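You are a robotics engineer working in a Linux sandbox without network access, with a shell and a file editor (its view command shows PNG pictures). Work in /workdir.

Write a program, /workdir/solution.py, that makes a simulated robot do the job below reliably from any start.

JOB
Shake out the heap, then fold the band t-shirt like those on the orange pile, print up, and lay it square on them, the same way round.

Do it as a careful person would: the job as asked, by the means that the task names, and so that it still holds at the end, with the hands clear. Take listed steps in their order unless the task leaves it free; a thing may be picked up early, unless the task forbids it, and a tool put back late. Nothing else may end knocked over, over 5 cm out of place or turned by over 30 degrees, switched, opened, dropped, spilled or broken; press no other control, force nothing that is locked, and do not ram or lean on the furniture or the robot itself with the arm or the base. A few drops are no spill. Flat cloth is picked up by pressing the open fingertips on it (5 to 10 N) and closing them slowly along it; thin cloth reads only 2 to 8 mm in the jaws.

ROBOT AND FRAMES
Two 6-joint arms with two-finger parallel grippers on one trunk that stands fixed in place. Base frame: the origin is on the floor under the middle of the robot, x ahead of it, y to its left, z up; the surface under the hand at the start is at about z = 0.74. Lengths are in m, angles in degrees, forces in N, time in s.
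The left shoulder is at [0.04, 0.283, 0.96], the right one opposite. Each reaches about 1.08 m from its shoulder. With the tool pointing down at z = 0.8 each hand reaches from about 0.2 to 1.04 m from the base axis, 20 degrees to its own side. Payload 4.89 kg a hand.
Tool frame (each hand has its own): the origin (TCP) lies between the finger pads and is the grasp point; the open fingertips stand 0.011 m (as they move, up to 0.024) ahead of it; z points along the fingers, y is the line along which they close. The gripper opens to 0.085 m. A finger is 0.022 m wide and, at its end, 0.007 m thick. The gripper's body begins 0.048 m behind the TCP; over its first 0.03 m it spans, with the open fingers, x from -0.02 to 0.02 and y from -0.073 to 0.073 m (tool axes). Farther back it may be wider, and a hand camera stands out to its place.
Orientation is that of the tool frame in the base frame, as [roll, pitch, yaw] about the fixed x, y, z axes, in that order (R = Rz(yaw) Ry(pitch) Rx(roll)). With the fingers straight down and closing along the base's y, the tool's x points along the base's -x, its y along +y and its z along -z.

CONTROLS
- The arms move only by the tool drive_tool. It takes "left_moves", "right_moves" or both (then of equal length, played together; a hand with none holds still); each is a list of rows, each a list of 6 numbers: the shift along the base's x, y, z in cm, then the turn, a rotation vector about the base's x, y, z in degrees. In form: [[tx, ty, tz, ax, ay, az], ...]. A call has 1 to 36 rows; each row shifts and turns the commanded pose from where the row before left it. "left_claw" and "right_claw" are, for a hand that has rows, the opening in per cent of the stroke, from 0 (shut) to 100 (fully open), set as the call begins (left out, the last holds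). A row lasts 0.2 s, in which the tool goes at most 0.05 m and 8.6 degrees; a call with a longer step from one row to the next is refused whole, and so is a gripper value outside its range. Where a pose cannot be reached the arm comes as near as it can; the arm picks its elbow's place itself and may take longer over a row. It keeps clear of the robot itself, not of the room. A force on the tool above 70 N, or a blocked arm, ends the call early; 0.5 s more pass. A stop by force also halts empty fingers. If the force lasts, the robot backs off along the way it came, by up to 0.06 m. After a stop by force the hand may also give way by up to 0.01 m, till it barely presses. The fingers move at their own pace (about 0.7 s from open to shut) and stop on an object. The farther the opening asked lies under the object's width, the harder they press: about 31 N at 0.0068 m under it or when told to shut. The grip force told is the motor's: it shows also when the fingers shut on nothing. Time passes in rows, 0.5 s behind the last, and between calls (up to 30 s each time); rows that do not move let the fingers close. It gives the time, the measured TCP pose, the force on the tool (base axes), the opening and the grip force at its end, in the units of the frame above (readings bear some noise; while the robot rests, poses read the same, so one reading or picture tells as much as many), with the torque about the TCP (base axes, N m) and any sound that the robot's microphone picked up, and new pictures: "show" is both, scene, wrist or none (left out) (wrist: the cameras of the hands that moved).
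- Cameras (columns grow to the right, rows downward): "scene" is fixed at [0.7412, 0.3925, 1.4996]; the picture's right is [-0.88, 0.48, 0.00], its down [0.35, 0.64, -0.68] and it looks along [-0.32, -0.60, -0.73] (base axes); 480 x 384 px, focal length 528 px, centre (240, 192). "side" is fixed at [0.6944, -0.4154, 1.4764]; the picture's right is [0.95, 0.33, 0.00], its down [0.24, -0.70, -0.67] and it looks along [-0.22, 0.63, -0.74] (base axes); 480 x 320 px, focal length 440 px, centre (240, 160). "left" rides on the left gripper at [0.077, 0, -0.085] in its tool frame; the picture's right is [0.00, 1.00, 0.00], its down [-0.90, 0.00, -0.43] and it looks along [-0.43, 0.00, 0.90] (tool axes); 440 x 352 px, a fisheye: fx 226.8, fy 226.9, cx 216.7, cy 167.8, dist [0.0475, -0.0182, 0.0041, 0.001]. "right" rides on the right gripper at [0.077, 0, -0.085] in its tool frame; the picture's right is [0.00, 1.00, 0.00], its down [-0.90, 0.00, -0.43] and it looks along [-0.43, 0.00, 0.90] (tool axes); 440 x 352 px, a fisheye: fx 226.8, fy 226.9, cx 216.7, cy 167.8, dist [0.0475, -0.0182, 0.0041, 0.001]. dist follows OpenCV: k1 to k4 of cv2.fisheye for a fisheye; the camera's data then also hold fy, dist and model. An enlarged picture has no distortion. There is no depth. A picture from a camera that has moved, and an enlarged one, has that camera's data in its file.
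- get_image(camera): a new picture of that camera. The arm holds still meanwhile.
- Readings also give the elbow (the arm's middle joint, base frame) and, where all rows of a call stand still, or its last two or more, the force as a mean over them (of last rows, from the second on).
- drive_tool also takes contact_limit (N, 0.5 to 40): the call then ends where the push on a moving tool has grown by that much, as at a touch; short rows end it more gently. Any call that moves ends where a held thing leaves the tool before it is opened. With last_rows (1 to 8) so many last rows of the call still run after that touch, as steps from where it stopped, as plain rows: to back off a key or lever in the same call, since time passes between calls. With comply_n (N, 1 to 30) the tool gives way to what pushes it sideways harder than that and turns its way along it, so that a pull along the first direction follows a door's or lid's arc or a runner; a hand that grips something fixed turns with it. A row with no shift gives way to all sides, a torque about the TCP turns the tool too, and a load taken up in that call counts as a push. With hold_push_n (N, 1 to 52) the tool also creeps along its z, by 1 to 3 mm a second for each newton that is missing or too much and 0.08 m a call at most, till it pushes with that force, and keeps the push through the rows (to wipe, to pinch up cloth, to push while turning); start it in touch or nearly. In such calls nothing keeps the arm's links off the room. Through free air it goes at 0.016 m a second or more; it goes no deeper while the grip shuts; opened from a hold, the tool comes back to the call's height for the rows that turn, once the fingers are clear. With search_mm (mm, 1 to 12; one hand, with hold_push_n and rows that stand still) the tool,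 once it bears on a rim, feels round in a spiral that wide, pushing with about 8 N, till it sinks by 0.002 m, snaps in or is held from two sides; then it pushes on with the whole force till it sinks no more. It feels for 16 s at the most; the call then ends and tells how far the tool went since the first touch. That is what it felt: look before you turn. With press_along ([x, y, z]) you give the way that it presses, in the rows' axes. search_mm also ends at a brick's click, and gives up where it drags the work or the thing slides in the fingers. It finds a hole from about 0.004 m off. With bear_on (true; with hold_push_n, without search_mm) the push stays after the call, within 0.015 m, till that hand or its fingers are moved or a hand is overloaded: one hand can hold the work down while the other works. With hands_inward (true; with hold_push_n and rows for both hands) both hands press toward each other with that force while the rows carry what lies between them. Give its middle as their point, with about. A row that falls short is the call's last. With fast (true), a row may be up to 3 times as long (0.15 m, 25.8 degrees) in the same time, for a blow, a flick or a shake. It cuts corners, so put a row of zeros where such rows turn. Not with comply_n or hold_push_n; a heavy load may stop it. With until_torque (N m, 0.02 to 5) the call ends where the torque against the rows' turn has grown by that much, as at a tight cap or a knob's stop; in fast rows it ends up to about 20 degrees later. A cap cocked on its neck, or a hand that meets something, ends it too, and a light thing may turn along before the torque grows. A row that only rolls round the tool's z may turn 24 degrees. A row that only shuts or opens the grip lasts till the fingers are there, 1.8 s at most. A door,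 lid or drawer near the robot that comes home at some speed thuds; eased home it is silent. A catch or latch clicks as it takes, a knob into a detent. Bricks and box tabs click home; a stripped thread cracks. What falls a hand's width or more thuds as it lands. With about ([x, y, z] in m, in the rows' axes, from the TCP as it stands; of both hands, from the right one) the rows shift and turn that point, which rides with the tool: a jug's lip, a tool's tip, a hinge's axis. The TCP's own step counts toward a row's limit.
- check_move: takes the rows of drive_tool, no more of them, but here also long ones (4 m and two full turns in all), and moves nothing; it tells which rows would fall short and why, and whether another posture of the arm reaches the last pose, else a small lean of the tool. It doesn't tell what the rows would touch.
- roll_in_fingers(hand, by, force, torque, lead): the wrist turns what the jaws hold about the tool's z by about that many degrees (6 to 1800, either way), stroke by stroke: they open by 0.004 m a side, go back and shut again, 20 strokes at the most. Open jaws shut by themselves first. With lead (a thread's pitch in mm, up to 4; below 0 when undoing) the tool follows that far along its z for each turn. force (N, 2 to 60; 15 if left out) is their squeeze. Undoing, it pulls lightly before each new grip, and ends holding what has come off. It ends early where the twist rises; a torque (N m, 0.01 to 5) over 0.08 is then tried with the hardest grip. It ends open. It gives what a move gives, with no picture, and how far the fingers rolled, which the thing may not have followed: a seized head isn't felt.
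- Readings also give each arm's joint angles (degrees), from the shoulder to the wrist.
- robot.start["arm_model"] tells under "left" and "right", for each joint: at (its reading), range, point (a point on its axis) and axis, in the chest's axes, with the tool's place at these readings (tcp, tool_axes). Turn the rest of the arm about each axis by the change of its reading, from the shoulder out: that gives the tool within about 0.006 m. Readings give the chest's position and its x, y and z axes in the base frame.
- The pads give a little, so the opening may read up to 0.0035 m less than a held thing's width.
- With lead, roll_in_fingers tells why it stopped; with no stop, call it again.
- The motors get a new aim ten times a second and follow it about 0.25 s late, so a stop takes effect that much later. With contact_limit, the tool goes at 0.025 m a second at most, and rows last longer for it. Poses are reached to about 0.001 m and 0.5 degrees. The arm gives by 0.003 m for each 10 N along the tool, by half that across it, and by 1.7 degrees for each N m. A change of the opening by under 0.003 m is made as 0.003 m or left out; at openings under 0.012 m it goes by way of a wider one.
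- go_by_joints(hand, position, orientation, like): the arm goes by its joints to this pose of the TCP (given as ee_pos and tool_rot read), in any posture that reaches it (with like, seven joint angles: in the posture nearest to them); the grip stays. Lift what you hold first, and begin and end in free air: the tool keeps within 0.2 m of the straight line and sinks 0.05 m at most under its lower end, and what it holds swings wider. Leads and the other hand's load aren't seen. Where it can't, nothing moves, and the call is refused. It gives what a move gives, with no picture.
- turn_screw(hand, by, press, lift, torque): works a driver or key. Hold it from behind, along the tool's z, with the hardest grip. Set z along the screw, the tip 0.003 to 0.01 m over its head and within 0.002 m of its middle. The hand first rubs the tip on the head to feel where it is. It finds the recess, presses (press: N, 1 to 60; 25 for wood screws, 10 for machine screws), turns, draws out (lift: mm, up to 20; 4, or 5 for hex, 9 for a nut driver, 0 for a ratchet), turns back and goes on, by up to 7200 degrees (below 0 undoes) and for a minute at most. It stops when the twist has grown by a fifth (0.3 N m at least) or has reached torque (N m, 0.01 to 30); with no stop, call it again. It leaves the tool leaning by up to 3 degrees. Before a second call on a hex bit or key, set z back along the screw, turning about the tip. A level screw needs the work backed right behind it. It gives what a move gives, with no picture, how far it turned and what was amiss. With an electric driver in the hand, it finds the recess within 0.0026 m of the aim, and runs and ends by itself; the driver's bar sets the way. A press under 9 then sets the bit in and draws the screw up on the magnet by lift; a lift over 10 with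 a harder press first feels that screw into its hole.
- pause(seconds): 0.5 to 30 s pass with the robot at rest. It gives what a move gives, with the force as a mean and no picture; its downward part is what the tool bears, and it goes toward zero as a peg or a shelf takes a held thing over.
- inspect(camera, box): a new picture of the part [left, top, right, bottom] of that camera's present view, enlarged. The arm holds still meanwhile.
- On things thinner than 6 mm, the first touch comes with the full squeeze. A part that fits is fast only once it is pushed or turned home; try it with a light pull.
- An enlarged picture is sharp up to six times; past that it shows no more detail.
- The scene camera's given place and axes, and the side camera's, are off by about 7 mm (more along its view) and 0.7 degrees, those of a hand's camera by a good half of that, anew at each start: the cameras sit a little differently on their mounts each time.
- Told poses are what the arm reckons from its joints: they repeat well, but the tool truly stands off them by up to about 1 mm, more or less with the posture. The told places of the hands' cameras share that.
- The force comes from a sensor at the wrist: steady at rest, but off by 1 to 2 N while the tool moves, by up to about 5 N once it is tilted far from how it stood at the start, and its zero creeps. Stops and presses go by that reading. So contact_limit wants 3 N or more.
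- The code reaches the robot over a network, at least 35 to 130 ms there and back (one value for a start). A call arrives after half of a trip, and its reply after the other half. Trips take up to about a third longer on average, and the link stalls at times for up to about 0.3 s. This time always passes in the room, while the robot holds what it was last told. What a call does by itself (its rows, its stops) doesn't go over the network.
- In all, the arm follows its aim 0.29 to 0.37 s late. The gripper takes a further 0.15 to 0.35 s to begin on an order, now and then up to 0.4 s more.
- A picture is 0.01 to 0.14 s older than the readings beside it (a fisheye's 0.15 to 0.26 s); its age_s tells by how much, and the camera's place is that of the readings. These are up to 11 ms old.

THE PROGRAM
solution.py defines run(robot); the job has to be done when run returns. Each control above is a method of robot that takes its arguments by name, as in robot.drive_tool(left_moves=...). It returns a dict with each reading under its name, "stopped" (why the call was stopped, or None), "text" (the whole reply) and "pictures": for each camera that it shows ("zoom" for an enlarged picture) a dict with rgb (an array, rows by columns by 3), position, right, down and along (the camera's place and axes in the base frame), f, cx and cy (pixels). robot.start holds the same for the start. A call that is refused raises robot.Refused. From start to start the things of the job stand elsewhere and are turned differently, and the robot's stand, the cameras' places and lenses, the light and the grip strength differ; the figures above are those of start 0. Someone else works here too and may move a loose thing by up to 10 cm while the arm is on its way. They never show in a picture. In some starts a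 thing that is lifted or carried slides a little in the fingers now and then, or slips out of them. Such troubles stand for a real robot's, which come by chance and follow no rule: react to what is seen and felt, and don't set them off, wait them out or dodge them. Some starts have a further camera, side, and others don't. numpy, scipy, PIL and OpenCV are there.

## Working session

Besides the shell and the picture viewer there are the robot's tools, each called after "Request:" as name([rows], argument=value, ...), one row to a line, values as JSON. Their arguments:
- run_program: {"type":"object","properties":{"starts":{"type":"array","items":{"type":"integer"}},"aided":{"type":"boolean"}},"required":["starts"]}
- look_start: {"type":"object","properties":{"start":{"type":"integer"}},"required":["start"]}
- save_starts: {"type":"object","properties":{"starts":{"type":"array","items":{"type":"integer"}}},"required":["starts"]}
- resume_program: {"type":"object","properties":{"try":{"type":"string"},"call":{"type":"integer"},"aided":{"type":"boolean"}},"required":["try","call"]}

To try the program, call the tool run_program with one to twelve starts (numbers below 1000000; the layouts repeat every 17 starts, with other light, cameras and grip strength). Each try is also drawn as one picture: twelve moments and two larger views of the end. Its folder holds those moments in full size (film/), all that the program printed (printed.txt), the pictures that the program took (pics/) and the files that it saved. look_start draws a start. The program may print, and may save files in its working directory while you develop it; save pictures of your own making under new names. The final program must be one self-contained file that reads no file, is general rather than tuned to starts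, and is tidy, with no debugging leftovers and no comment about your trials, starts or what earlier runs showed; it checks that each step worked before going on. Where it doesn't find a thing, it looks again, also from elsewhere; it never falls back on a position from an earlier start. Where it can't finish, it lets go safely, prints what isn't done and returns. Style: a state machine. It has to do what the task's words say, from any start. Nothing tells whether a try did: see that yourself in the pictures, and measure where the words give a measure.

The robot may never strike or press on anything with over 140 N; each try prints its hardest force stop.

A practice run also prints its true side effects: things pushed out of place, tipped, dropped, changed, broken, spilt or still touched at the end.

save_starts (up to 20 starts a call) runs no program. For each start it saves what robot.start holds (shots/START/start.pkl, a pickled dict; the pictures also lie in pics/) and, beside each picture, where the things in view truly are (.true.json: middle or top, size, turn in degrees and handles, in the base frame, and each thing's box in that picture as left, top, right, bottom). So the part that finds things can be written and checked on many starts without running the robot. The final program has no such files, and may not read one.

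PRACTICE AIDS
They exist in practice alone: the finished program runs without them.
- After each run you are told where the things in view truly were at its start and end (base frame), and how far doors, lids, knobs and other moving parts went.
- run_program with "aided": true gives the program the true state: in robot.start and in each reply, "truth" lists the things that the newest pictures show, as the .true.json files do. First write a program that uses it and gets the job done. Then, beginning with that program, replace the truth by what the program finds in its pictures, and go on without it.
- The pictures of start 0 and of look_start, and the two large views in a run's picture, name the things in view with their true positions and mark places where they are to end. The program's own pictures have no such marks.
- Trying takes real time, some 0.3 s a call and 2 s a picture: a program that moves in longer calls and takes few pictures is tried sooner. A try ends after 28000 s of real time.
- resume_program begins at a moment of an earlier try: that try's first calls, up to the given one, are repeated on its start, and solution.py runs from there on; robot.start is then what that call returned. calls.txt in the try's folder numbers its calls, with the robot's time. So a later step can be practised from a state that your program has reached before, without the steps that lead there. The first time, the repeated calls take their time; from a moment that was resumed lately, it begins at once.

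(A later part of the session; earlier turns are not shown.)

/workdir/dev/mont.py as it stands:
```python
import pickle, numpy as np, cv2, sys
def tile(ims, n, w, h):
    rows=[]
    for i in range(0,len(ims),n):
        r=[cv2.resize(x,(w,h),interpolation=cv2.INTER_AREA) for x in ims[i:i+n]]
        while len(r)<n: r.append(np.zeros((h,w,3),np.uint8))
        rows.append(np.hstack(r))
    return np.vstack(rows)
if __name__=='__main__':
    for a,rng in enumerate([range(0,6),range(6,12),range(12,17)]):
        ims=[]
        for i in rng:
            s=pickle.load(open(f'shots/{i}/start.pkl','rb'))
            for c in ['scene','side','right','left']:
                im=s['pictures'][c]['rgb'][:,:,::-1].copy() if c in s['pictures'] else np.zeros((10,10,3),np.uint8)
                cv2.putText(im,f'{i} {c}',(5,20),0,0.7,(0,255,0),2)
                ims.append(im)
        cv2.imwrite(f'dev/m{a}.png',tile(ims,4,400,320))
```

Request:
run_program(starts=[1,18,35,52,16,33,50,67,17,21,26,24], aided=true)

```text
start 1: the program ran to its end; ended at 213 s after 90 calls; force stops 0; side effects: none; picture: runs/020_start1/film.png
truly, at the start (base frame, m): band t-shirt middle [0.528, -0.536, 0.784], its own corners (two of the hem, then the upper outer ends) [[0.612, -0.494, 0.744], [0.525, -0.557, 0.742], [0.555, -0.387, 0.752], [0.614, -0.566, 0.741]], the middle of its top edge [0.413, -0.547, 0.744], 12% lying open
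truly, at the end (base frame, m): band t-shirt middle [0.865, 0.128, 0.792], its own corners (two of the hem, then the upper outer ends) [[0.975, 0.03, 0.786], [0.94, -0.002, 0.79], [0.92, 0.124, 0.789], [0.842, 0.095, 0.793]], the middle of its top edge [0.97, -0.011, 0.781], 25% lying open
Done: the shirt lies folded on the pile.

start 18: the program ran to its end; ended at 219 s after 90 calls; force stops 0; side effects: none; picture: runs/020_start18/film.png
truly, at the start (base frame, m): band t-shirt middle [0.528, -0.536, 0.784], its own corners (two of the hem, then the upper outer ends) [[0.612, -0.494, 0.744], [0.525, -0.557, 0.742], [0.555, -0.387, 0.752], [0.614, -0.566, 0.741]], the middle of its top edge [0.413, -0.547, 0.744], 12% lying open
truly, at the end (base frame, m): band t-shirt middle [0.879, 0.129, 0.791], its own corners (two of the hem, then the upper outer ends) [[0.973, 0.023, 0.785], [0.937, -0.02, 0.793], [0.948, 0.092, 0.785], [0.862, 0.091, 0.789]], the middle of its top edge [0.986, 0.0, 0.783], 28% lying open
Done: the shirt lies folded on the pile.

start 35: the program ran to its end; ended at 231 s after 96 calls; force stops 0; side effects: none; picture: runs/020_start35/film.png
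truly, at the start (base frame, m): band t-shirt middle [0.528, -0.536, 0.784], its own corners (two of the hem, then the upper outer ends) [[0.612, -0.494, 0.744], [0.525, -0.557, 0.742], [0.555, -0.386, 0.752], [0.614, -0.566, 0.741]], the middle of its top edge [0.413, -0.547, 0.744], 12% lying open
truly, at the end (base frame, m): band t-shirt middle [0.874, 0.135, 0.793], its own corners (two of the hem, then the upper outer ends) [[1.0, 0.05, 0.793], [0.927, -0.034, 0.793], [0.94, 0.101, 0.784], [0.853, 0.113, 0.793]], the middle of its top edge [0.989, 0.001, 0.787], 27% lying open
Done: the shirt lies folded on the pile.

start 52: the program ran to its end; ended at 218 s after 90 calls; force stops 0; side effects: none; picture: runs/020_start52/film.png
truly, at the start (base frame, m): band t-shirt middle [0.528, -0.536, 0.784], its own corners (two of the hem, then the upper outer ends) [[0.612, -0.494, 0.744], [0.525, -0.557, 0.742], [0.555, -0.387, 0.752], [0.614, -0.566, 0.741]], the middle of its top edge [0.413, -0.547, 0.744], 12% lying open; folded band t-shirt middle [0.877, 0.123, 0.769], turned -140.0 degrees
truly, at the end (base frame, m): band t-shirt middle [0.873, 0.125, 0.791], its own corners (two of the hem, then the upper outer ends) [[0.989, 0.022, 0.784], [0.877, -0.026, 0.793], [0.938, 0.082, 0.784], [0.852, 0.085, 0.789]], the middle of its top edge [0.987, -0.015, 0.781], 29% lying open
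Done: the shirt lies folded on the pile.

start 16: the program ran to its end; ended at 228 s after 96 calls; force stops 0; side effects: none; picture: runs/020_start16/film.png
truly, at the start (base frame, m): band t-shirt middle [0.825, -0.162, 0.784], its own corners (two of the hem, then the upper outer ends) [[0.836, -0.068, 0.744], [0.841, -0.177, 0.742], [0.716, -0.057, 0.752], [0.898, -0.108, 0.741]], the middle of its top edge [0.771, -0.264, 0.744], 12% lying open; folded band t-shirt middle [0.674, 0.418, 0.769], turned -78.0 degrees
truly, at the end (base frame, m): band t-shirt middle [0.661, 0.404, 0.79], its own corners (two of the hem, then the upper outer ends) [[0.762, 0.495, 0.788], [0.778, 0.448, 0.796], [0.697, 0.459, 0.784], [0.7, 0.376, 0.795]], the middle of its top edge [0.836, 0.397, 0.786], 29% lying open
Not done: the folded shirt does not lie square on the pile.

start 33: the program ran to its end; ended at 231 s after 93 calls; force stops 0; side effects: none; picture: runs/020_start33/film.png
truly, at the start (base frame, m): band t-shirt middle [0.825, -0.163, 0.784], its own corners (two of the hem, then the upper outer ends) [[0.836, -0.069, 0.744], [0.841, -0.177, 0.742], [0.716, -0.057, 0.752], [0.898, -0.108, 0.741]], the middle of its top edge [0.771, -0.264, 0.744], 12% lying open; folded band t-shirt middle [0.674, 0.418, 0.769], turned -78.0 degrees; folded band t-shirt middle [0.687, 0.431, 0.749], turned -81.0 degrees
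truly, at the end (base frame, m): band t-shirt middle [0.66, 0.411, 0.792], its own corners (two of the hem, then the upper outer ends) [[0.812, 0.44, 0.786], [0.826, 0.386, 0.788], [0.699, 0.446, 0.784], [0.678, 0.389, 0.789]], the middle of its top edge [0.826, 0.437, 0.787], 27% lying open
Done: the shirt lies folded on the pile.

start 50: the program ran to its end; ended at 260 s after 114 calls; force stops 0; side effects: none; picture: runs/020_start50/film.png
truly, at the start (base frame, m): band t-shirt middle [0.825, -0.163, 0.784], its own corners (two of the hem, then the upper outer ends) [[0.836, -0.069, 0.744], [0.841, -0.177, 0.742], [0.716, -0.057, 0.752], [0.898, -0.108, 0.741]], the middle of its top edge [0.771, -0.264, 0.744], 12% lying open; folded band t-shirt middle [0.674, 0.418, 0.769], turned -78.0 degrees; folded band t-shirt middle [0.687, 0.431, 0.749], turned -81.0 degrees
truly, at the end (base frame, m): band t-shirt middle [0.64, 0.436, 0.79], its own corners (two of the hem, then the upper outer ends) [[0.786, 0.498, 0.799], [0.774, 0.252, 0.742], [0.644, 0.461, 0.787], [0.642, 0.421, 0.789]], the middle of its top edge [0.802, 0.518, 0.793], 30% lying open
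Not done: the folded shirt does not lie square on the pile.

start 67: the program ran to its end; ended at 227 s after 102 calls; force stops 0; side effects: none; picture: runs/020_start67/film.png
truly, at the start (base frame, m): band t-shirt middle [0.825, -0.162, 0.784], its own corners (two of the hem, then the upper outer ends) [[0.836, -0.068, 0.744], [0.841, -0.177, 0.742], [0.716, -0.057, 0.752], [0.898, -0.108, 0.741]], the middle of its top edge [0.771, -0.264, 0.744], 12% lying open; folded band t-shirt middle [0.674, 0.418, 0.769], turned -78.0 degrees; folded band t-shirt middle [0.687, 0.432, 0.749], turned -81.0 degrees
truly, at the end (base frame, m): band t-shirt middle [0.659, 0.408, 0.791], its own corners (two of the hem, then the upper outer ends) [[0.772, 0.469, 0.788], [0.825, 0.336, 0.791], [0.673, 0.411, 0.784], [0.701, 0.395, 0.801]], the middle of its top edge [0.839, 0.433, 0.781], 30% lying open
Done: the shirt lies folded on the pile.

start 17: the program ran to its end; ended at 210 s after 90 calls; force stops 0; side effects: none; picture: runs/020_start17/film.png
truly, at the start (base frame, m): band t-shirt middle [0.707, -0.049, 0.784], its own corners (two of the hem, then the upper outer ends) [[0.708, 0.045, 0.744], [0.725, -0.061, 0.742], [0.587, 0.043, 0.752], [0.773, 0.013, 0.741]], the middle of its top edge [0.665, -0.156, 0.744], 12% lying open
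truly, at the end (base frame, m): band t-shirt middle [0.469, 0.596, 0.793], its own corners (two of the hem, then the upper outer ends) [[0.61, 0.58, 0.796], [0.542, 0.423, 0.779], [0.515, 0.594, 0.784], [0.476, 0.549, 0.793]], the middle of its top edge [0.634, 0.551, 0.783], 27% lying open
Done: the shirt lies folded on the pile.

start 21: the program ran to its end; ended at 221 s after 92 calls; force stops 0; side effects: none; picture: runs/020_start21/film.png
truly, at the start (base frame, m): band t-shirt middle [0.692, -0.107, 0.784], its own corners (two of the hem, then the upper outer ends) [[0.708, -0.014, 0.744], [0.708, -0.122, 0.742], [0.587, 0.003, 0.752], [0.767, -0.055, 0.741]], the middle of its top edge [0.634, -0.206, 0.744], 12% lying open
truly, at the end (base frame, m): band t-shirt middle [0.428, 0.541, 0.791], its own corners (two of the hem, then the upper outer ends) [[0.636, 0.546, 0.786], [0.63, 0.457, 0.802], [0.469, 0.575, 0.784], [0.393, 0.515, 0.789]], the middle of its top edge [0.557, 0.562, 0.791], 29% lying open
fold_length: the cloth is not in the fingers
Not done: the folded shirt does not lie square on the pile.

start 26: the program ran to its end; ended at 227 s after 93 calls; force stops 0; side effects: none; picture: runs/020_start26/film.png
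truly, at the start (base frame, m): band t-shirt middle [0.705, -0.084, 0.784], its own corners (two of the hem, then the upper outer ends) [[0.687, 0.008, 0.744], [0.725, -0.093, 0.742], [0.569, -0.017, 0.752], [0.758, -0.01, 0.741]], the middle of its top edge [0.684, -0.197, 0.744], 12% lying open
truly, at the end (base frame, m): band t-shirt middle [0.446, 0.565, 0.792], its own corners (two of the hem, then the upper outer ends) [[0.572, 0.627, 0.785], [0.595, 0.577, 0.789], [0.484, 0.614, 0.784], [0.473, 0.541, 0.792]], the middle of its top edge [0.614, 0.621, 0.781], 27% lying open
Done: the shirt lies folded on the pile.

start 24: the program ran to its end; ended at 212 s after 90 calls; force stops 0; side effects: none; picture: runs/020_start24/film.png
truly, at the start (base frame, m): band t-shirt middle [0.706, 0.147, 0.784], its own corners (two of the hem, then the upper outer ends) [[0.686, 0.239, 0.744], [0.727, 0.139, 0.742], [0.568, 0.21, 0.752], [0.757, 0.223, 0.741]], the middle of its top edge [0.689, 0.033, 0.744], 12% lying open
truly, at the end (base frame, m): band t-shirt middle [0.461, 0.692, 0.791], its own corners (two of the hem, then the upper outer ends) [[0.587, 0.69, 0.797], [0.573, 0.596, 0.79], [0.522, 0.712, 0.784], [0.483, 0.638, 0.795]], the middle of its top edge [0.63, 0.643, 0.781], 28% lying open
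Done: the shirt lies folded on the pile.
```

```bash
cd /workdir; S="1 18 35 52 16 33 50 67 17 21 26 24"; for k in $S; do echo == $k; grep -E "^\s+\*|STOP" runs/020_start$k/log.txt | grep -v "changed\|\* pile\|lane\|spread\|sides\|plans\|\* far\|carry$\|widths" | cut -c1-150; done; python dev/f2.py 020 $S; python dev/z.py /tmp/a.png 4 020 laid 0.23 0.001 $S; python dev/z3.py /tmp/b.png 4 020 0 0.43 0.0018 $S
```

```text
== 1
   * diag 1 0.0032 True 116.0 [-0.559  0.27 ]
   * assess 69.2 0.688 0.499 0.723 False
   * flat 0.0049 70.5 [0.308 0.376]
   * assess 69.3 0.679 0.261 0.928 False
   * shift right 0.21 strip [ 0.689 -0.04 ] 68.9 right 0.939
   * assess -112.5 0.358 0.277 0.876 True
   * pack -113.8 0.352 0.272 0.874 [ 0.153 -0.001]
   * fetch shift [ 0.   -0.12] hold 0 0.33 place [0.645 0.053] -95.8 pack -113.8 strain 0.0 reach 0.816
   * pack -114.4 0.348 0.276 0.879 [0.156 0.001]
   * crease -0.1 turn 26.8
   * laid over [0.013 0.004] label [-0.016 -0.007] 0.0
   * skew -0.01 0.251
   * laid over [-0.007  0.002] label [0.004 0.001] -0.9
== 18
   * diag 1 0.0037 True 114.5 [-0.561  0.274]
   * assess 68.3 0.691 0.494 0.716 False
   * flat 0.0052 70.5 [0.313 0.372]
   * assess 68.4 0.683 0.273 0.915 False
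   * shift right 0.2 strip [ 0.68 -0.05] 68.1 right 0.924
   * assess -112.9 0.364 0.292 0.897 True
   * pack -113.5 0.358 0.286 0.898 [0.152 0.003]
   * fetch shift [ 0.   -0.12] hold 0 0.31 place [0.635 0.033] -97.1 pack -113.5 strain 0.0 reach 0.798
   * pack -114.3 0.351 0.29 0.887 [0.154 0.005]
   * crease -0.9 turn 26.4
   * laid over [0.001 0.022] label [-0.011 -0.001] 0.0
   * skew -0.016 0.273
   * laid over [-0.006  0.018] label [-0.002  0.004] -1.3
== 35
   * diag 1 0.0032 True 115.0 [-0.557  0.296]
   * assess 69.5 0.689 0.491 0.699 False
   * flat 0.0055 74.0 [0.293 0.372]
   * assess 69.2 0.679 0.271 0.929 False
   * shift right 0.2 strip [ 0.668 -0.05 ] 69.0 right 0.913
   * assess -109.7 0.363 0.275 0.908 True
   * pack -109.5 0.355 0.27 0.91 [0.153 0.017]
   * fetch shift [ 0.  -0.1] hold 0 0.25 place [0.623 0.024] -99.6 pack -109.5 strain 0.0 reach 0.792
   * pack -110.5 0.347 0.275 0.879 [0.156 0.018]
   * crease -4.4 turn 20.2
   * laid over [0.019 0.004] label [-0.025  0.017] 1.8
   * skew -0.005 0.263
   * laid over [-0.006  0.002] label [-0.     0.021] -2.3
== 52
   * diag 1 0.0057 True 114.5 [-0.557  0.273]
   * assess 67.6 0.693 0.496 0.702 False
   * flat 0.0052 70.0 [0.319 0.372]
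   * assess 65.7 0.677 0.277 0.909 False
   * shift right 0.21 strip [ 0.691 -0.059] 66.8 right 0.935
   * assess -110.0 0.36 0.287 0.92 True
   * pack -110.8 0.354 0.281 0.919 [0.153 0.014]
   * fetch shift [ 0.   -0.12] hold 0 0.3 place [0.635 0.045] -96.0 pack -110.8 strain 0.0 reach 0.804
   * pack -111.8 0.346 0.281 0.915 [0.154 0.016]
   * crease 0.9 turn 21.8
   * laid over [0.005 0.015] label [-0.003  0.008] 2.5
   * skew -0.015 0.269
   * laid over [-0.003  0.007] label [0.005 0.009] 0.9
== 16
   * diag 1 0.0035 False 143.5 [-0.52   0.261]
   * assess 95.9 0.679 0.517 0.753 False
   * flat 0.0052 95.5 [0.296 0.353]
   * assess 95.0 0.672 0.279 0.924 False
   * shift left 0.31 strip [0.734 0.222] 96.3 right 1.06
   * assess -82.9 0.356 0.314 0.885 True
   * pack -83.3 0.35 0.308 0.884 [ 0.153 -0.022]
   * fetch shift [-0.02 -0.05] hold 0 0.35 place [0.626 0.376] -66.9 pack -83.3 strain 0.0 reach 0.991
   * pack -81.7 0.345 0.308 0.894 [ 0.156 -0.022]
   * crease -2.6 turn 10.4
   * laid over [0.012 0.032] label [-0.019 -0.033] -4.0
   * skew -0.008 0.306
   * laid over [-0.005  0.016] label [-0.006 -0.035] -4.4
== 33
   * diag 1 0.0048 True 146.0 [-0.548  0.267]
   * assess 99.0 0.669 0.499 0.723 False
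   * flat 0.0077 103.5 [0.289 0.383]
   * assess 98.9 0.668 0.267 0.92 False
   * shift left 0.29 strip [0.72  0.239] 99.0 right 1.037
   * assess -82.9 0.337 0.296 0.915 True
   * pack -82.4 0.332 0.29 0.913 [0.145 0.006]
   * fetch shift [-0.02 -0.05] hold 0 0.3 place [0.629 0.365] -67.6 pack -82.4 strain 0.0 reach 0.984
   * pack -81.9 0.328 0.284 0.906 [0.146 0.008]
   * crease 1.5 turn 12.4
   * laid over [0.002 0.014] label [-0.022  0.002] -0.6
   * skew -0.012 0.269
   * laid over [-0.012  0.008] label [-0.006 -0.001] -0.0
== 50
   * diag 1 0.0037 True 140.5 [-0.519  0.219]
   * assess 98.6 0.664 0.497 0.716 False
   * flat 0.0111 102.0 [0.298 0.363]
   * assess 98.3 0.662 0.286 0.861 False
   * shift left 0.35 strip [0.746 0.205] 97.7 right 1.083
   * assess -79.7 0.357 0.322 0.813 True
   * pack -76.9 0.351 0.315 0.813 [0.152 0.018]
   * fetch shift [-0.02 -0.05] hold 0 0.25 place [0.613 0.373] -68.7 pack -76.9 strain 0.0 reach 0.989
   * pack -76.3 0.352 0.313 0.817 [0.159 0.019]
   * crease 6.6 turn 8.0
   * laid over [0.011 0.04 ] label [-0.004  0.011] 4.0
   * skew -0.027 0.26
   * laid over [0.01  0.041] label [-0.004  0.03 ] 2.1
   * skew -0.028 0.26
   * laid over [0.003 0.043] label [-0.002  0.046] 4.3
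   * skew -0.029 0.26
   * laid over [0.006 0.036] label [0.002 0.057] 6.7
== 67
   * diag 1 0.0069 True 144.5 [-0.565  0.283]
   * assess 98.9 0.672 0.507 0.701 False
   * flat 0.0102 106.0 [0.261 0.378]
   * assess 99.7 0.665 0.285 0.912 False
   * shift left 0.32 strip [0.727 0.219] 99.0 right 1.036
   * assess -80.3 0.35 0.313 0.893 True
   * pack -82.2 0.346 0.307 0.886 [ 0.154 -0.008]
   * fetch shift [-0.02 -0.05] hold 0 0.31 place [0.622 0.368] -67.5 pack -82.2 strain 0.0 reach 0.984
   * pack -81.3 0.348 0.309 0.902 [ 0.16  -0.006]
   * crease -1.6 turn 9.1
   * laid over [0.008 0.029] label [-0.002 -0.019] 0.0
   * skew -0.017 0.292
   * laid over [0.009 0.028] label [ 0.001 -0.013] -1.6
   * skew -0.014 0.292
   * laid over [-0.001  0.016] label [ 0.016 -0.007] -0.3
== 17
   * diag 1 0.0033 True 136.0 [-0.538  0.254]
   * assess 91.2 0.672 0.483 0.703 False
   * flat 0.0094 93.5 [0.326 0.368]
   * assess 90.7 0.662 0.257 0.909 False
   * shift left 0.06 strip [0.622 0.318] 91.5 right 0.892
   * assess -85.9 0.348 0.275 0.915 True
   * pack -85.7 0.342 0.27 0.912 [0.156 0.016]
   * fetch shift [ 0.   -0.08] hold 0 0.11 place [0.604 0.228] -85.7 pack -85.7 strain 0.0 reach 0.911
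   * pack -85.9 0.337 0.268 0.917 [0.159 0.014]
   * crease 2.9 turn 0.2
   * laid over [0.012 0.006] label [-0.013  0.008] -3.2
   * skew -0.006 0.259
   * laid over [-0.006  0.004] label [0.007 0.005] -2.3
== 21
   * diag 1 0.0037 True 137.0 [-0.56   0.265]
   * assess 92.1 0.68 0.498 0.707 False
   * flat 0.0061 96.0 [0.293 0.366]
   * assess 91.5 0.672 0.277 0.921 False
   * shift left 0.12 strip [0.6  0.25] 92.3 right 0.862
[43] fold_length n22 clk 110.0 (+4.6) real 100 STOP stopped in row 19 (left hand): the held thing left the tool; the commanded pose is now the measure
   * TROUBLE fold_length the cloth is not in the fingers
   * assess -79.1 0.345 0.295 0.875 True
   * pack -78.3 0.337 0.289 0.881 [0.101 0.01 ]
   * fetch shift [ 0.   -0.04] hold 0 0.08 place [0.511 0.281] -78.3 pack -78.3 strain 0.01 reach 0.898
   * pack -78.3 0.333 0.288 0.884 [0.102 0.009]
   * crease 1.5 turn 3.0
   * skew False 0.287
== 26
   * diag 1 0.0044 True 137.5 [-0.55   0.255]
   * assess 91.9 0.686 0.503 0.716 False
   * flat 0.0056 95.0 [0.297 0.365]
   * assess 91.7 0.674 0.265 0.919 False
   * shift left 0.15 strip [0.633 0.251] 92.4 right 0.912
   * assess -86.2 0.359 0.274 0.927 True
   * pack -86.8 0.353 0.27 0.921 [0.156 0.004]
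   * fetch shift [ 0.   -0.12] hold 0 0.15 place [0.617 0.253] -86.8 pack -86.8 strain 0.0 reach 0.942
   * pack -86.9 0.351 0.27 0.923 [0.159 0.003]
   * crease 1.0 turn -0.3
   * laid over [0.013 0.008] label [-0.008  0.003] 2.8
   * skew 0.012 0.259
   * laid over [-0.004  0.005] label [0.004 0.008] -0.1
== 24
   * diag 1 0.0051 True 138.5 [-0.57   0.287]
   * assess 90.9 0.68 0.503 0.724 False
   * flat 0.0067 94.5 [0.299 0.382]
   * assess 91.4 0.669 0.284 0.916 False
   * shift left 0.02 strip [0.608 0.437] 91.1 right 0.949
   * assess -88.8 0.361 0.297 0.892 True
   * pack -90.9 0.351 0.293 0.894 [ 0.163 -0.001]
   * fetch shift [ 0.  -0.2] hold 0 0.27 place [0.603 0.309] -87.6 pack -90.9 strain 0.0 reach 0.988
   * pack -90.2 0.349 0.293 0.898 [ 0.167 -0.003]
   * crease -1.8 turn 5.2
   * laid over [0.014 0.021] label [-0.003 -0.015] 2.2
   * skew -0.015 0.27
   * laid over [-0.001  0.01 ] label [ 0.012 -0.004] 1.7
  1 pile est(   8,  -4) 0.0 lower(   4,  -2) -2 pack -384.4 ['0.348', '0.276'] | over [0.013 0.004] label [-0.016 -0.007] 0.0
      before crease L( 304, 115) R( 200,-118) open L( 590, -16) R( 511,-245) neck( 554,-130) hem( 536, -85)( 503,-135) turn -23 top 0.786
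      after  crease L(-184, 109) R(-168,-129) open L( 137,  96) R( 139,-146) neck( 146, -20) hem( 120,  11)( 119, -37) turn -3 top 0.819
 18 pile est(  -3,  -1) 0.0 lower(   5,  -2) 359 pack -24.3 ['0.351', '0.29'] | over [0.001 0.022] label [-0.011 -0.001] 0.0
      before crease L( 292, 107) R( 184,-138) open L( 593, -16) R( 490,-264) neck( 547,-138) hem( 521,-108)( 481,-167) turn -22 top 0.79
      after  crease L(-180, 120) R(-163,-135) open L( 139, 134) R( 131,-160) neck( 149, -10) hem( 122,  -4)( 131, -60) turn -1 top 0.818
 35 pile est(   2,  -5) 0.0 lower(   5,  -2) -2 pack -380.5 ['0.347', '0.275'] | over [0.019 0.004] label [-0.025  0.017] 1.8
      before crease L( 268,  97) R( 179,-149) open L( 567, -11) R( 492,-253) neck( 530,-131) hem( 515, -64)( 469,-183) turn -19 top 0.792
      after  crease L(-197, 121) R(-154,-141) open L( 121, 127) R( 128,-136) neck( 142,   4) hem( 110,  44)( 127, -65) turn 1 top 0.819
 52 pile est(   1,   0) -0.5 lower(   6,  -2) -2 pack -379.8 ['0.346', '0.281'] | over [0.005 0.015] label [-0.003  0.008] 2.5
      before crease L( 288, 119) R( 197,-131) open L( 593,  16) R( 513,-235) neck( 559,-114) hem( 544, -54)( 476,-161) turn -18 top 0.799
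      after  crease L(-163, 121) R(-170,-129) open L( 149, 130) R( 142,-151) neck( 162, -13) hem( 136,  12)(  96,-102) turn -1 top 0.823
 16 pile est(   8,   0) -1.3 lower(   9,  -4) -3 pack -12.7 ['0.345', '0.308'] | over [0.012 0.032] label [-0.019 -0.033] -4.0
      before crease L( 289, 171) R( 243, -98) open L( 568, 123) R( 546,-180) neck( 573, -69) hem( 526,  45)( 528,   0) turn -13 top 0.792
      after  crease L(-174, 135) R(-170,-132) open L( 123, 143) R( 126,-167) neck( 142, -48) hem(  93,  59)(  95,  11) turn -3 top 0.816
 33 pile est(  13,  -3) -0.9 lower(  10,   0) -3 pack -11.9 ['0.328', '0.284'] | over [0.002 0.014] label [-0.022  0.002] -0.6
      before crease L( 282, 155) R( 225,-108) open L( 587,  84) R( 538,-165) neck( 561, -43) hem( 542, -26)( 524, -79) turn -12 top 0.787
      after  crease L(-167, 127) R(-169,-124) open L( 135, 126) R( 129,-153) neck( 146, -13) hem( 133,  -7)( 135, -64) turn -3 top 0.817
 50 pile est(  10,  -4) 0.4 lower(  10,  -3) -2 pack -4.3 ['0.352', '0.313'] | over [0.011 0.04 ] label [-0.004  0.011] 4.0
      before crease L( 265, 159) R( 215,-124) open L( 564, 116) R( 579, -87) neck( 561,  -9) hem( 536,   0)( 465,-127) turn -1 top 0.787
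      after  crease L(-156, 145) R(-178,-144) open L( 145, 131) R(  93,-171) neck( 153,   1) hem( 138,  -4)(  74,-166) turn -4 top 0.813
 67 pile est(   6,  -3) -0.6 lower(  10,  -4) -2 pack -10.3 ['0.348', '0.309'] | over [0.008 0.029] label [-0.002 -0.019] 0.0
      before crease L( 266, 165) R( 225,-112) open L( 571, 108) R( 539,-153) neck( 566, -35) hem( 523,  39)( 518,-101) turn -9 top 0.784
      after  crease L(-164, 138) R(-169,-150) open L( 135, 116) R( 150,-153) neck( 159, -31) hem( 104,  29)( 125,-112) turn -2 top 0.816
 17 pile est(  -2,   6) -1.4 lower(  16,   0) 357 pack 2.1 ['0.337', '0.268'] | over [0.012 0.006] label [-0.013  0.008] -3.2
      before crease L( 242, 122) R( 244,-134) open L( 553, 135) R( 566,-117) neck( 570,  14) hem( 513,  55)( 499,-132) turn 3 top 0.792
      after  crease L(-168, 127) R(-175,-124) open L( 135, 135) R( 130,-129) neck( 142,   4) hem( 112,  24)(  88,-144) turn 0 top 0.824
21 -
 26 pile est(   8,   4) -1.0 lower(  15,   0) 358 pack 2.1 ['0.351', '0.27'] | over [0.013 0.008] label [-0.008  0.003] 2.8
      before crease L( 239, 124) R( 240,-129) open L( 546, 148) R( 573,-104) neck( 575,  12) hem( 525,  31)( 514, -19) turn 4 top 0.793
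      after  crease L(-179, 125) R(-158,-117) open L( 130, 141) R( 153,-115) neck( 155,   5) hem( 118,  23)( 123, -30) turn 2 top 0.819
 24 pile est(   4,  -1) -0.8 lower(  14,   3) -2 pack -6.2 ['0.349', '0.293'] | over [0.014 0.021] label [-0.003 -0.015] 2.2
      before crease L( 269, 129) R( 247,-151) open L( 587,  85) R( 584,-158) neck( 586, -34) hem( 531,   3)( 524, -87) turn -5 top 0.796
      after  crease L(-181, 132) R(-167,-137) open L( 137, 119) R( 153,-145) neck( 152, -15) hem(  99,  18)( 108, -76) turn -2 top 0.817
```

View /tmp/a.png

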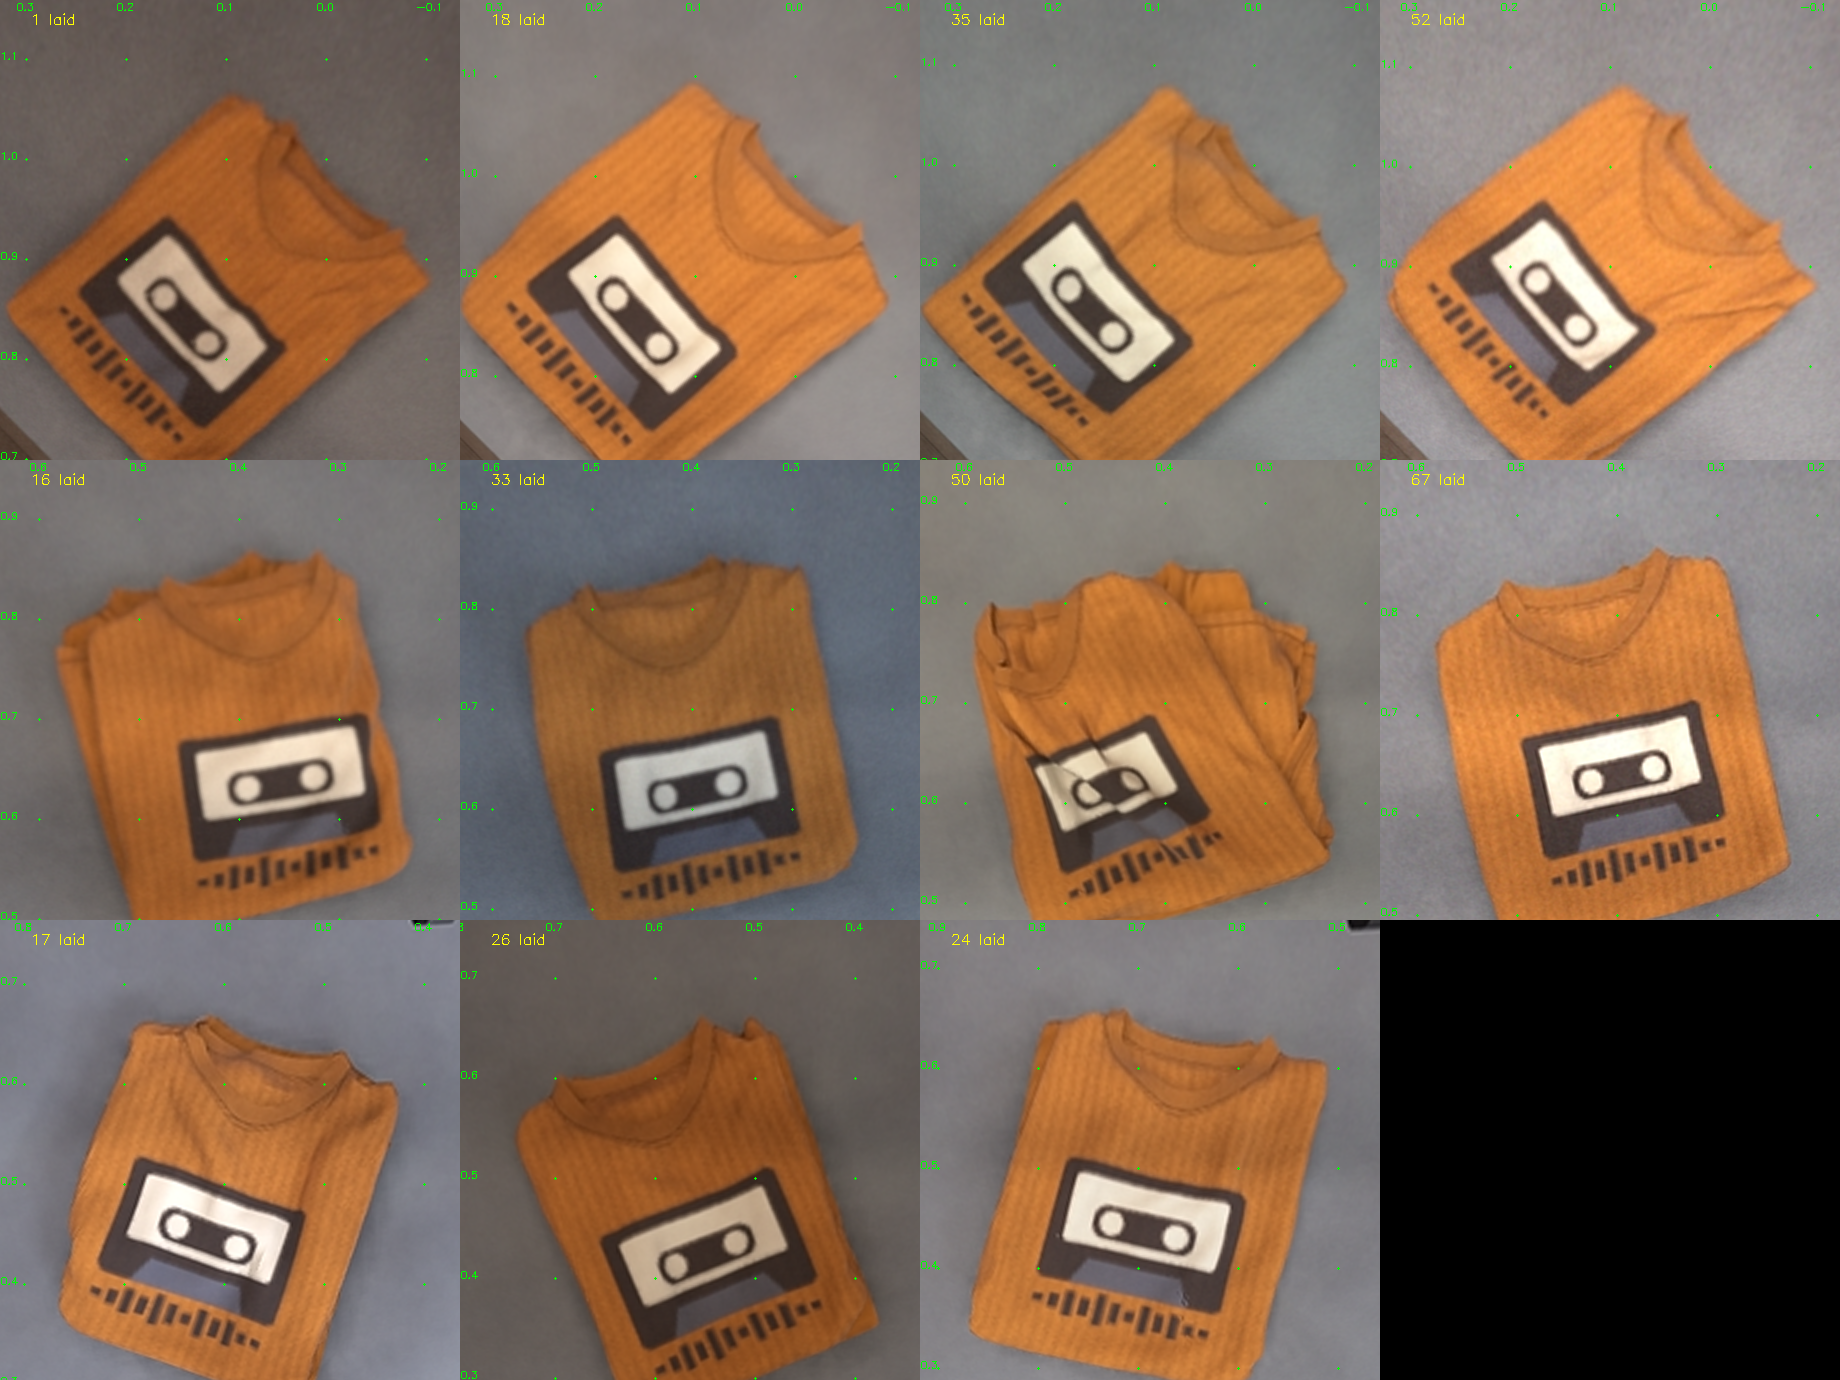

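View /tmp/b.png

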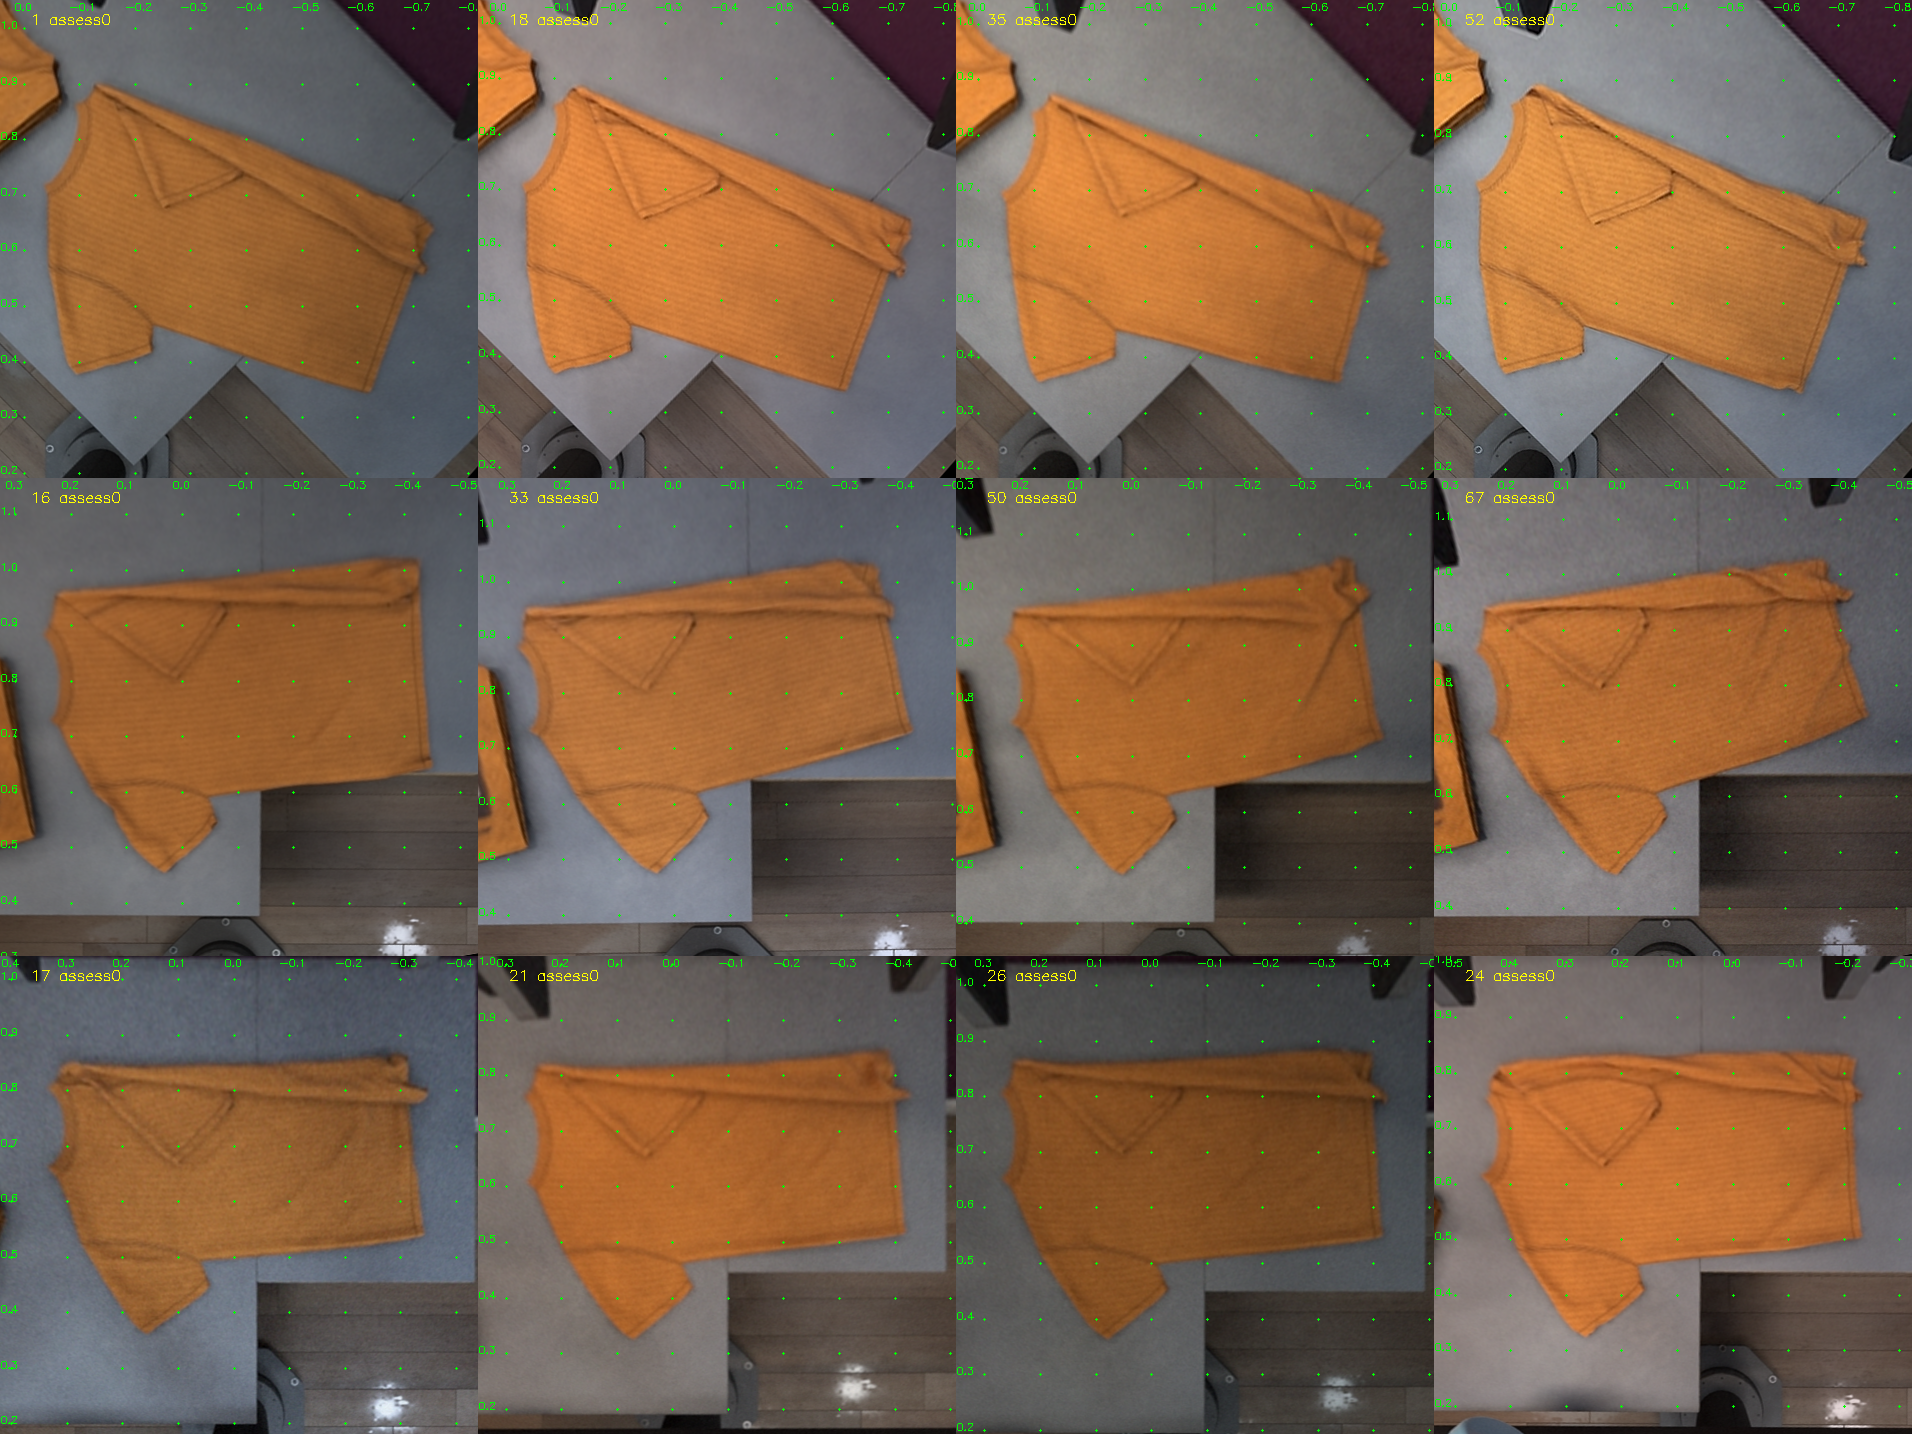

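```bash
cd /workdir; sed -i "s/r'shift (\[\\\\d.\]+) lead.\*strip/r'shift (?:left|right) ([\\\\d.]+) strip/" dev/z2.py; grep -n "re.search" dev/z2.py; python dev/z2.py /tmp/a.png 2 020 16 33 50 67 21 24 17 26 35 1; diff <(sed -n '/def survey/,/def assess/p' src_018/d_job.py) <(sed -n '/def survey/,/def assess/p' src/d_job.py); for k in 16 21; do grep -E "^\[[0-9]+\] fold_length" runs/020_start$k/log.txt | cut -c1-420 | sed 's/real [0-9]*//'; done
```

```text
8:    m=re.search(r'shift (?:left|right) ([\d.]+) strip \[ *([-\d.]+) +([-\d.]+) *\] ([-\d.]+)',t)
17,19c17,20
<                 # The shirt is folded a little askew, the more so the farther off the table stands.
<                 self.work = Frame((0, 0), table.angle + np.clip(60 * (table.origin @ table.ahead) - 29, 4, 10))
<                 self.work.origin = table.world(NEAR_HEM) - self.work.world(NEAR_HEM)
---
>                 # The shirt is folded askew, the more so the farther off or turned away the table stands.
>                 skew = np.clip(60 * (table.origin @ table.ahead) - 29, 4, 10) - 0.47 * min(table.angle, 0)
>                 self.work = Frame(table.at(-0.0057 * min(skew, 10), 0.003 * max(skew - 11, -1)), table.angle + skew)
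>                 self.park = np.r_[BASE['right'][:2] + 0.44 * toward(0.8 * table.angle - 27), 1.12, table.angle, 0]
[35] fold_length/pinch_end n6 clk 82.5 (+2.1)  | l [0.8536, 0.1912, 0.964] F[-0.3, 0.1, 0.4] op 0.0473 ff 0.1 | r [0.5027, 0.0562, 0.9053] F[-0.4, -0.1, 0.6] op 0.0473 ff 0.0 
[36] fold_length/pinch_end/pinch n2 clk 84.4 (+1.9)  | l [0.8536, 0.1922, 0.8334] F[0.1, 0.2, -0.1] op 0.0473 ff 0.0 | r [0.6176, 0.1817, 0.837] F[-1.2, 0.0, -0.3] op 0.0473 ff 0.0 
[37] fold_length/pinch_end/pinch n4 clk 85.9 (+1.5)  | l [0.8539, 0.1923, 0.766] F[0.4, -0.2, 1.5] op 0.0476 ff 0.7 | r [0.6183, 0.1815, 0.7677] F[-1.2, 0.1, 3.8] op 0.0476 ff 0.1 
[38] fold_length/pinch_end/pinch/claws n1 clk 91.5 (+5.6)  | l [0.8542, 0.1914, 0.7675] F[-1.2, -1.2, 5.6] op 0.0 ff 1.9 | r [0.6185, 0.1819, 0.7698] F[-1.2, -0.3, 6.9] op 0.0023 ff 34.1 
[39] fold_length/pinch_end/pinch n3 clk 92.8 (+1.3)  | l [0.8536, 0.1928, 0.7954] F[-0.2, 0.2, -0.1] op 0.0463 ff 0.1 
[40] fold_length/pinch_end/pinch n3 clk 94.2 (+1.4)  | l [0.8518, 0.1845, 0.7656] F[-1.0, 0.2, 3.4] op 0.0468 ff 0.8 
[41] fold_length/pinch_end/pinch/claws n1 clk 99.9 (+5.7)  | l [0.8525, 0.1841, 0.768] F[0.3, -1.4, 6.7] op 0.0031 ff 6.8 
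[42] fold_length/pinch_end/pinch n1 clk 100.8 (+0.9)  | l [0.852, 0.1841, 0.7688] F[0.2, -0.3, 2.5] op 0.0029 ff 6.2 
[43] fold_length/pinch_end/pinch/claws n1 clk 102.0 (+1.2)  | l [0.8523, 0.1844, 0.7687] F[-0.1, 1.2, 3.2] op 0.0148 ff 0.0 
[44] fold_length/pinch_end/pinch/claws n1 clk 103.9 (+1.9)  | l [0.852, 0.1837, 0.7687] F[0.5, -0.9, 2.9] op 0.0021 ff 33.3 
[45] fold_length check_move every row is in reach
[46] fold_length n26 clk 110.8 (+6.9)  | l [0.8846, -0.1356, 0.7903] F[-0.9, 0.6, -0.6] op 0.0021 ff 33.9 | r [0.6549, -0.1773, 0.7882] F[-0.6, 0.3, 1.4] op 0.0023 ff 33.6 
[47] fold_length/withdraw/release/claws n1 clk 112.2 (+1.4)  | l [0.885, -0.1354, 0.7904] F[-0.5, 0.2, -0.7] op 0.0252 ff 0.0 | r [0.655, -0.1773, 0.788] F[-1.0, 0.2, 0.7] op 0.0252 ff 0.0 
[48] fold_length/withdraw n3 clk 113.6 (+1.4)  | l [0.8863, -0.1825, 0.8166] F[-0.8, 0.2, -1.3] op 0.0252 ff 0.0 | r [0.6596, -0.2271, 0.8129] F[-0.2, -0.2, 0.0] op 0.0252 ff 0.0 
[49] fold_length/withdraw n3 clk 115.8 (+2.2)  | l [0.8854, -0.1822, 0.9164] F[-0.5, 0.4, -1.9] op 0.0252 ff 0.1 | r [0.4695, -0.2892, 0.8936] F[-1.2, -0.4, 0.5] op 0.0252 ff 0.0 
[38] fold_length/pinch_end n6 clk 95.9 (+3.3)  | l [0.7174, 0.2216, 0.9642] F[0.2, -0.1, 0.2] op 0.0472 ff 0.0 | r [0.3882, 0.0609, 0.9048] F[1.1, 0.1, -0.2] op 0.0472 ff 0.1 
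[39] fold_length/pinch_end/pinch n2 clk 98.0 (+2.1)  | l [0.7181, 0.2209, 0.8339] F[0.1, -0.6, 0.5] op 0.0472 ff 0.1 | r [0.4827, 0.2027, 0.8358] F[1.3, 0.2, -0.1] op 0.0472 ff 0.0 
[40] fold_length/pinch_end/pinch n4 clk 99.6 (+1.6)  | l [0.7176, 0.2205, 0.7666] F[0.4, 0.7, 5.3] op 0.0477 ff 0.4 | r [0.4829, 0.203, 0.7682] F[1.1, 0.2, 3.1] op 0.0477 ff 1.0 
[41] fold_length/pinch_end/pinch/claws n1 clk 105.4 (+5.8)  | l [0.7164, 0.2202, 0.7684] F[0.0, -1.5, 8.5] op 0.0013 ff 10.4 | r [0.4831, 0.2031, 0.7701] F[2.3, -1.1, 7.0] op 0.004 ff 11.5 
[42] fold_length check_move every row is in reach
[43] fold_length n22 clk 110.0 (+4.6)  STOP stopped in row 19 (left hand): the held thing left the tool; the commanded pose is now the measured one | l [0.7288, -0.2189, 0.847] F[0.0, -1.1, 0.3] op 0.0 ff 0.1 J[37.5, 61.0, 0.0, 48.2, 129.6, 98.3, 20.5] | r [0.4961, -0.2178, 0.8481] F[1.9, 0.7, -0.2] op 0.004 ff 9.8 J[0.5, 12.7, 0.0, 144.6, 183.7, 74.5, -28.2] 
```

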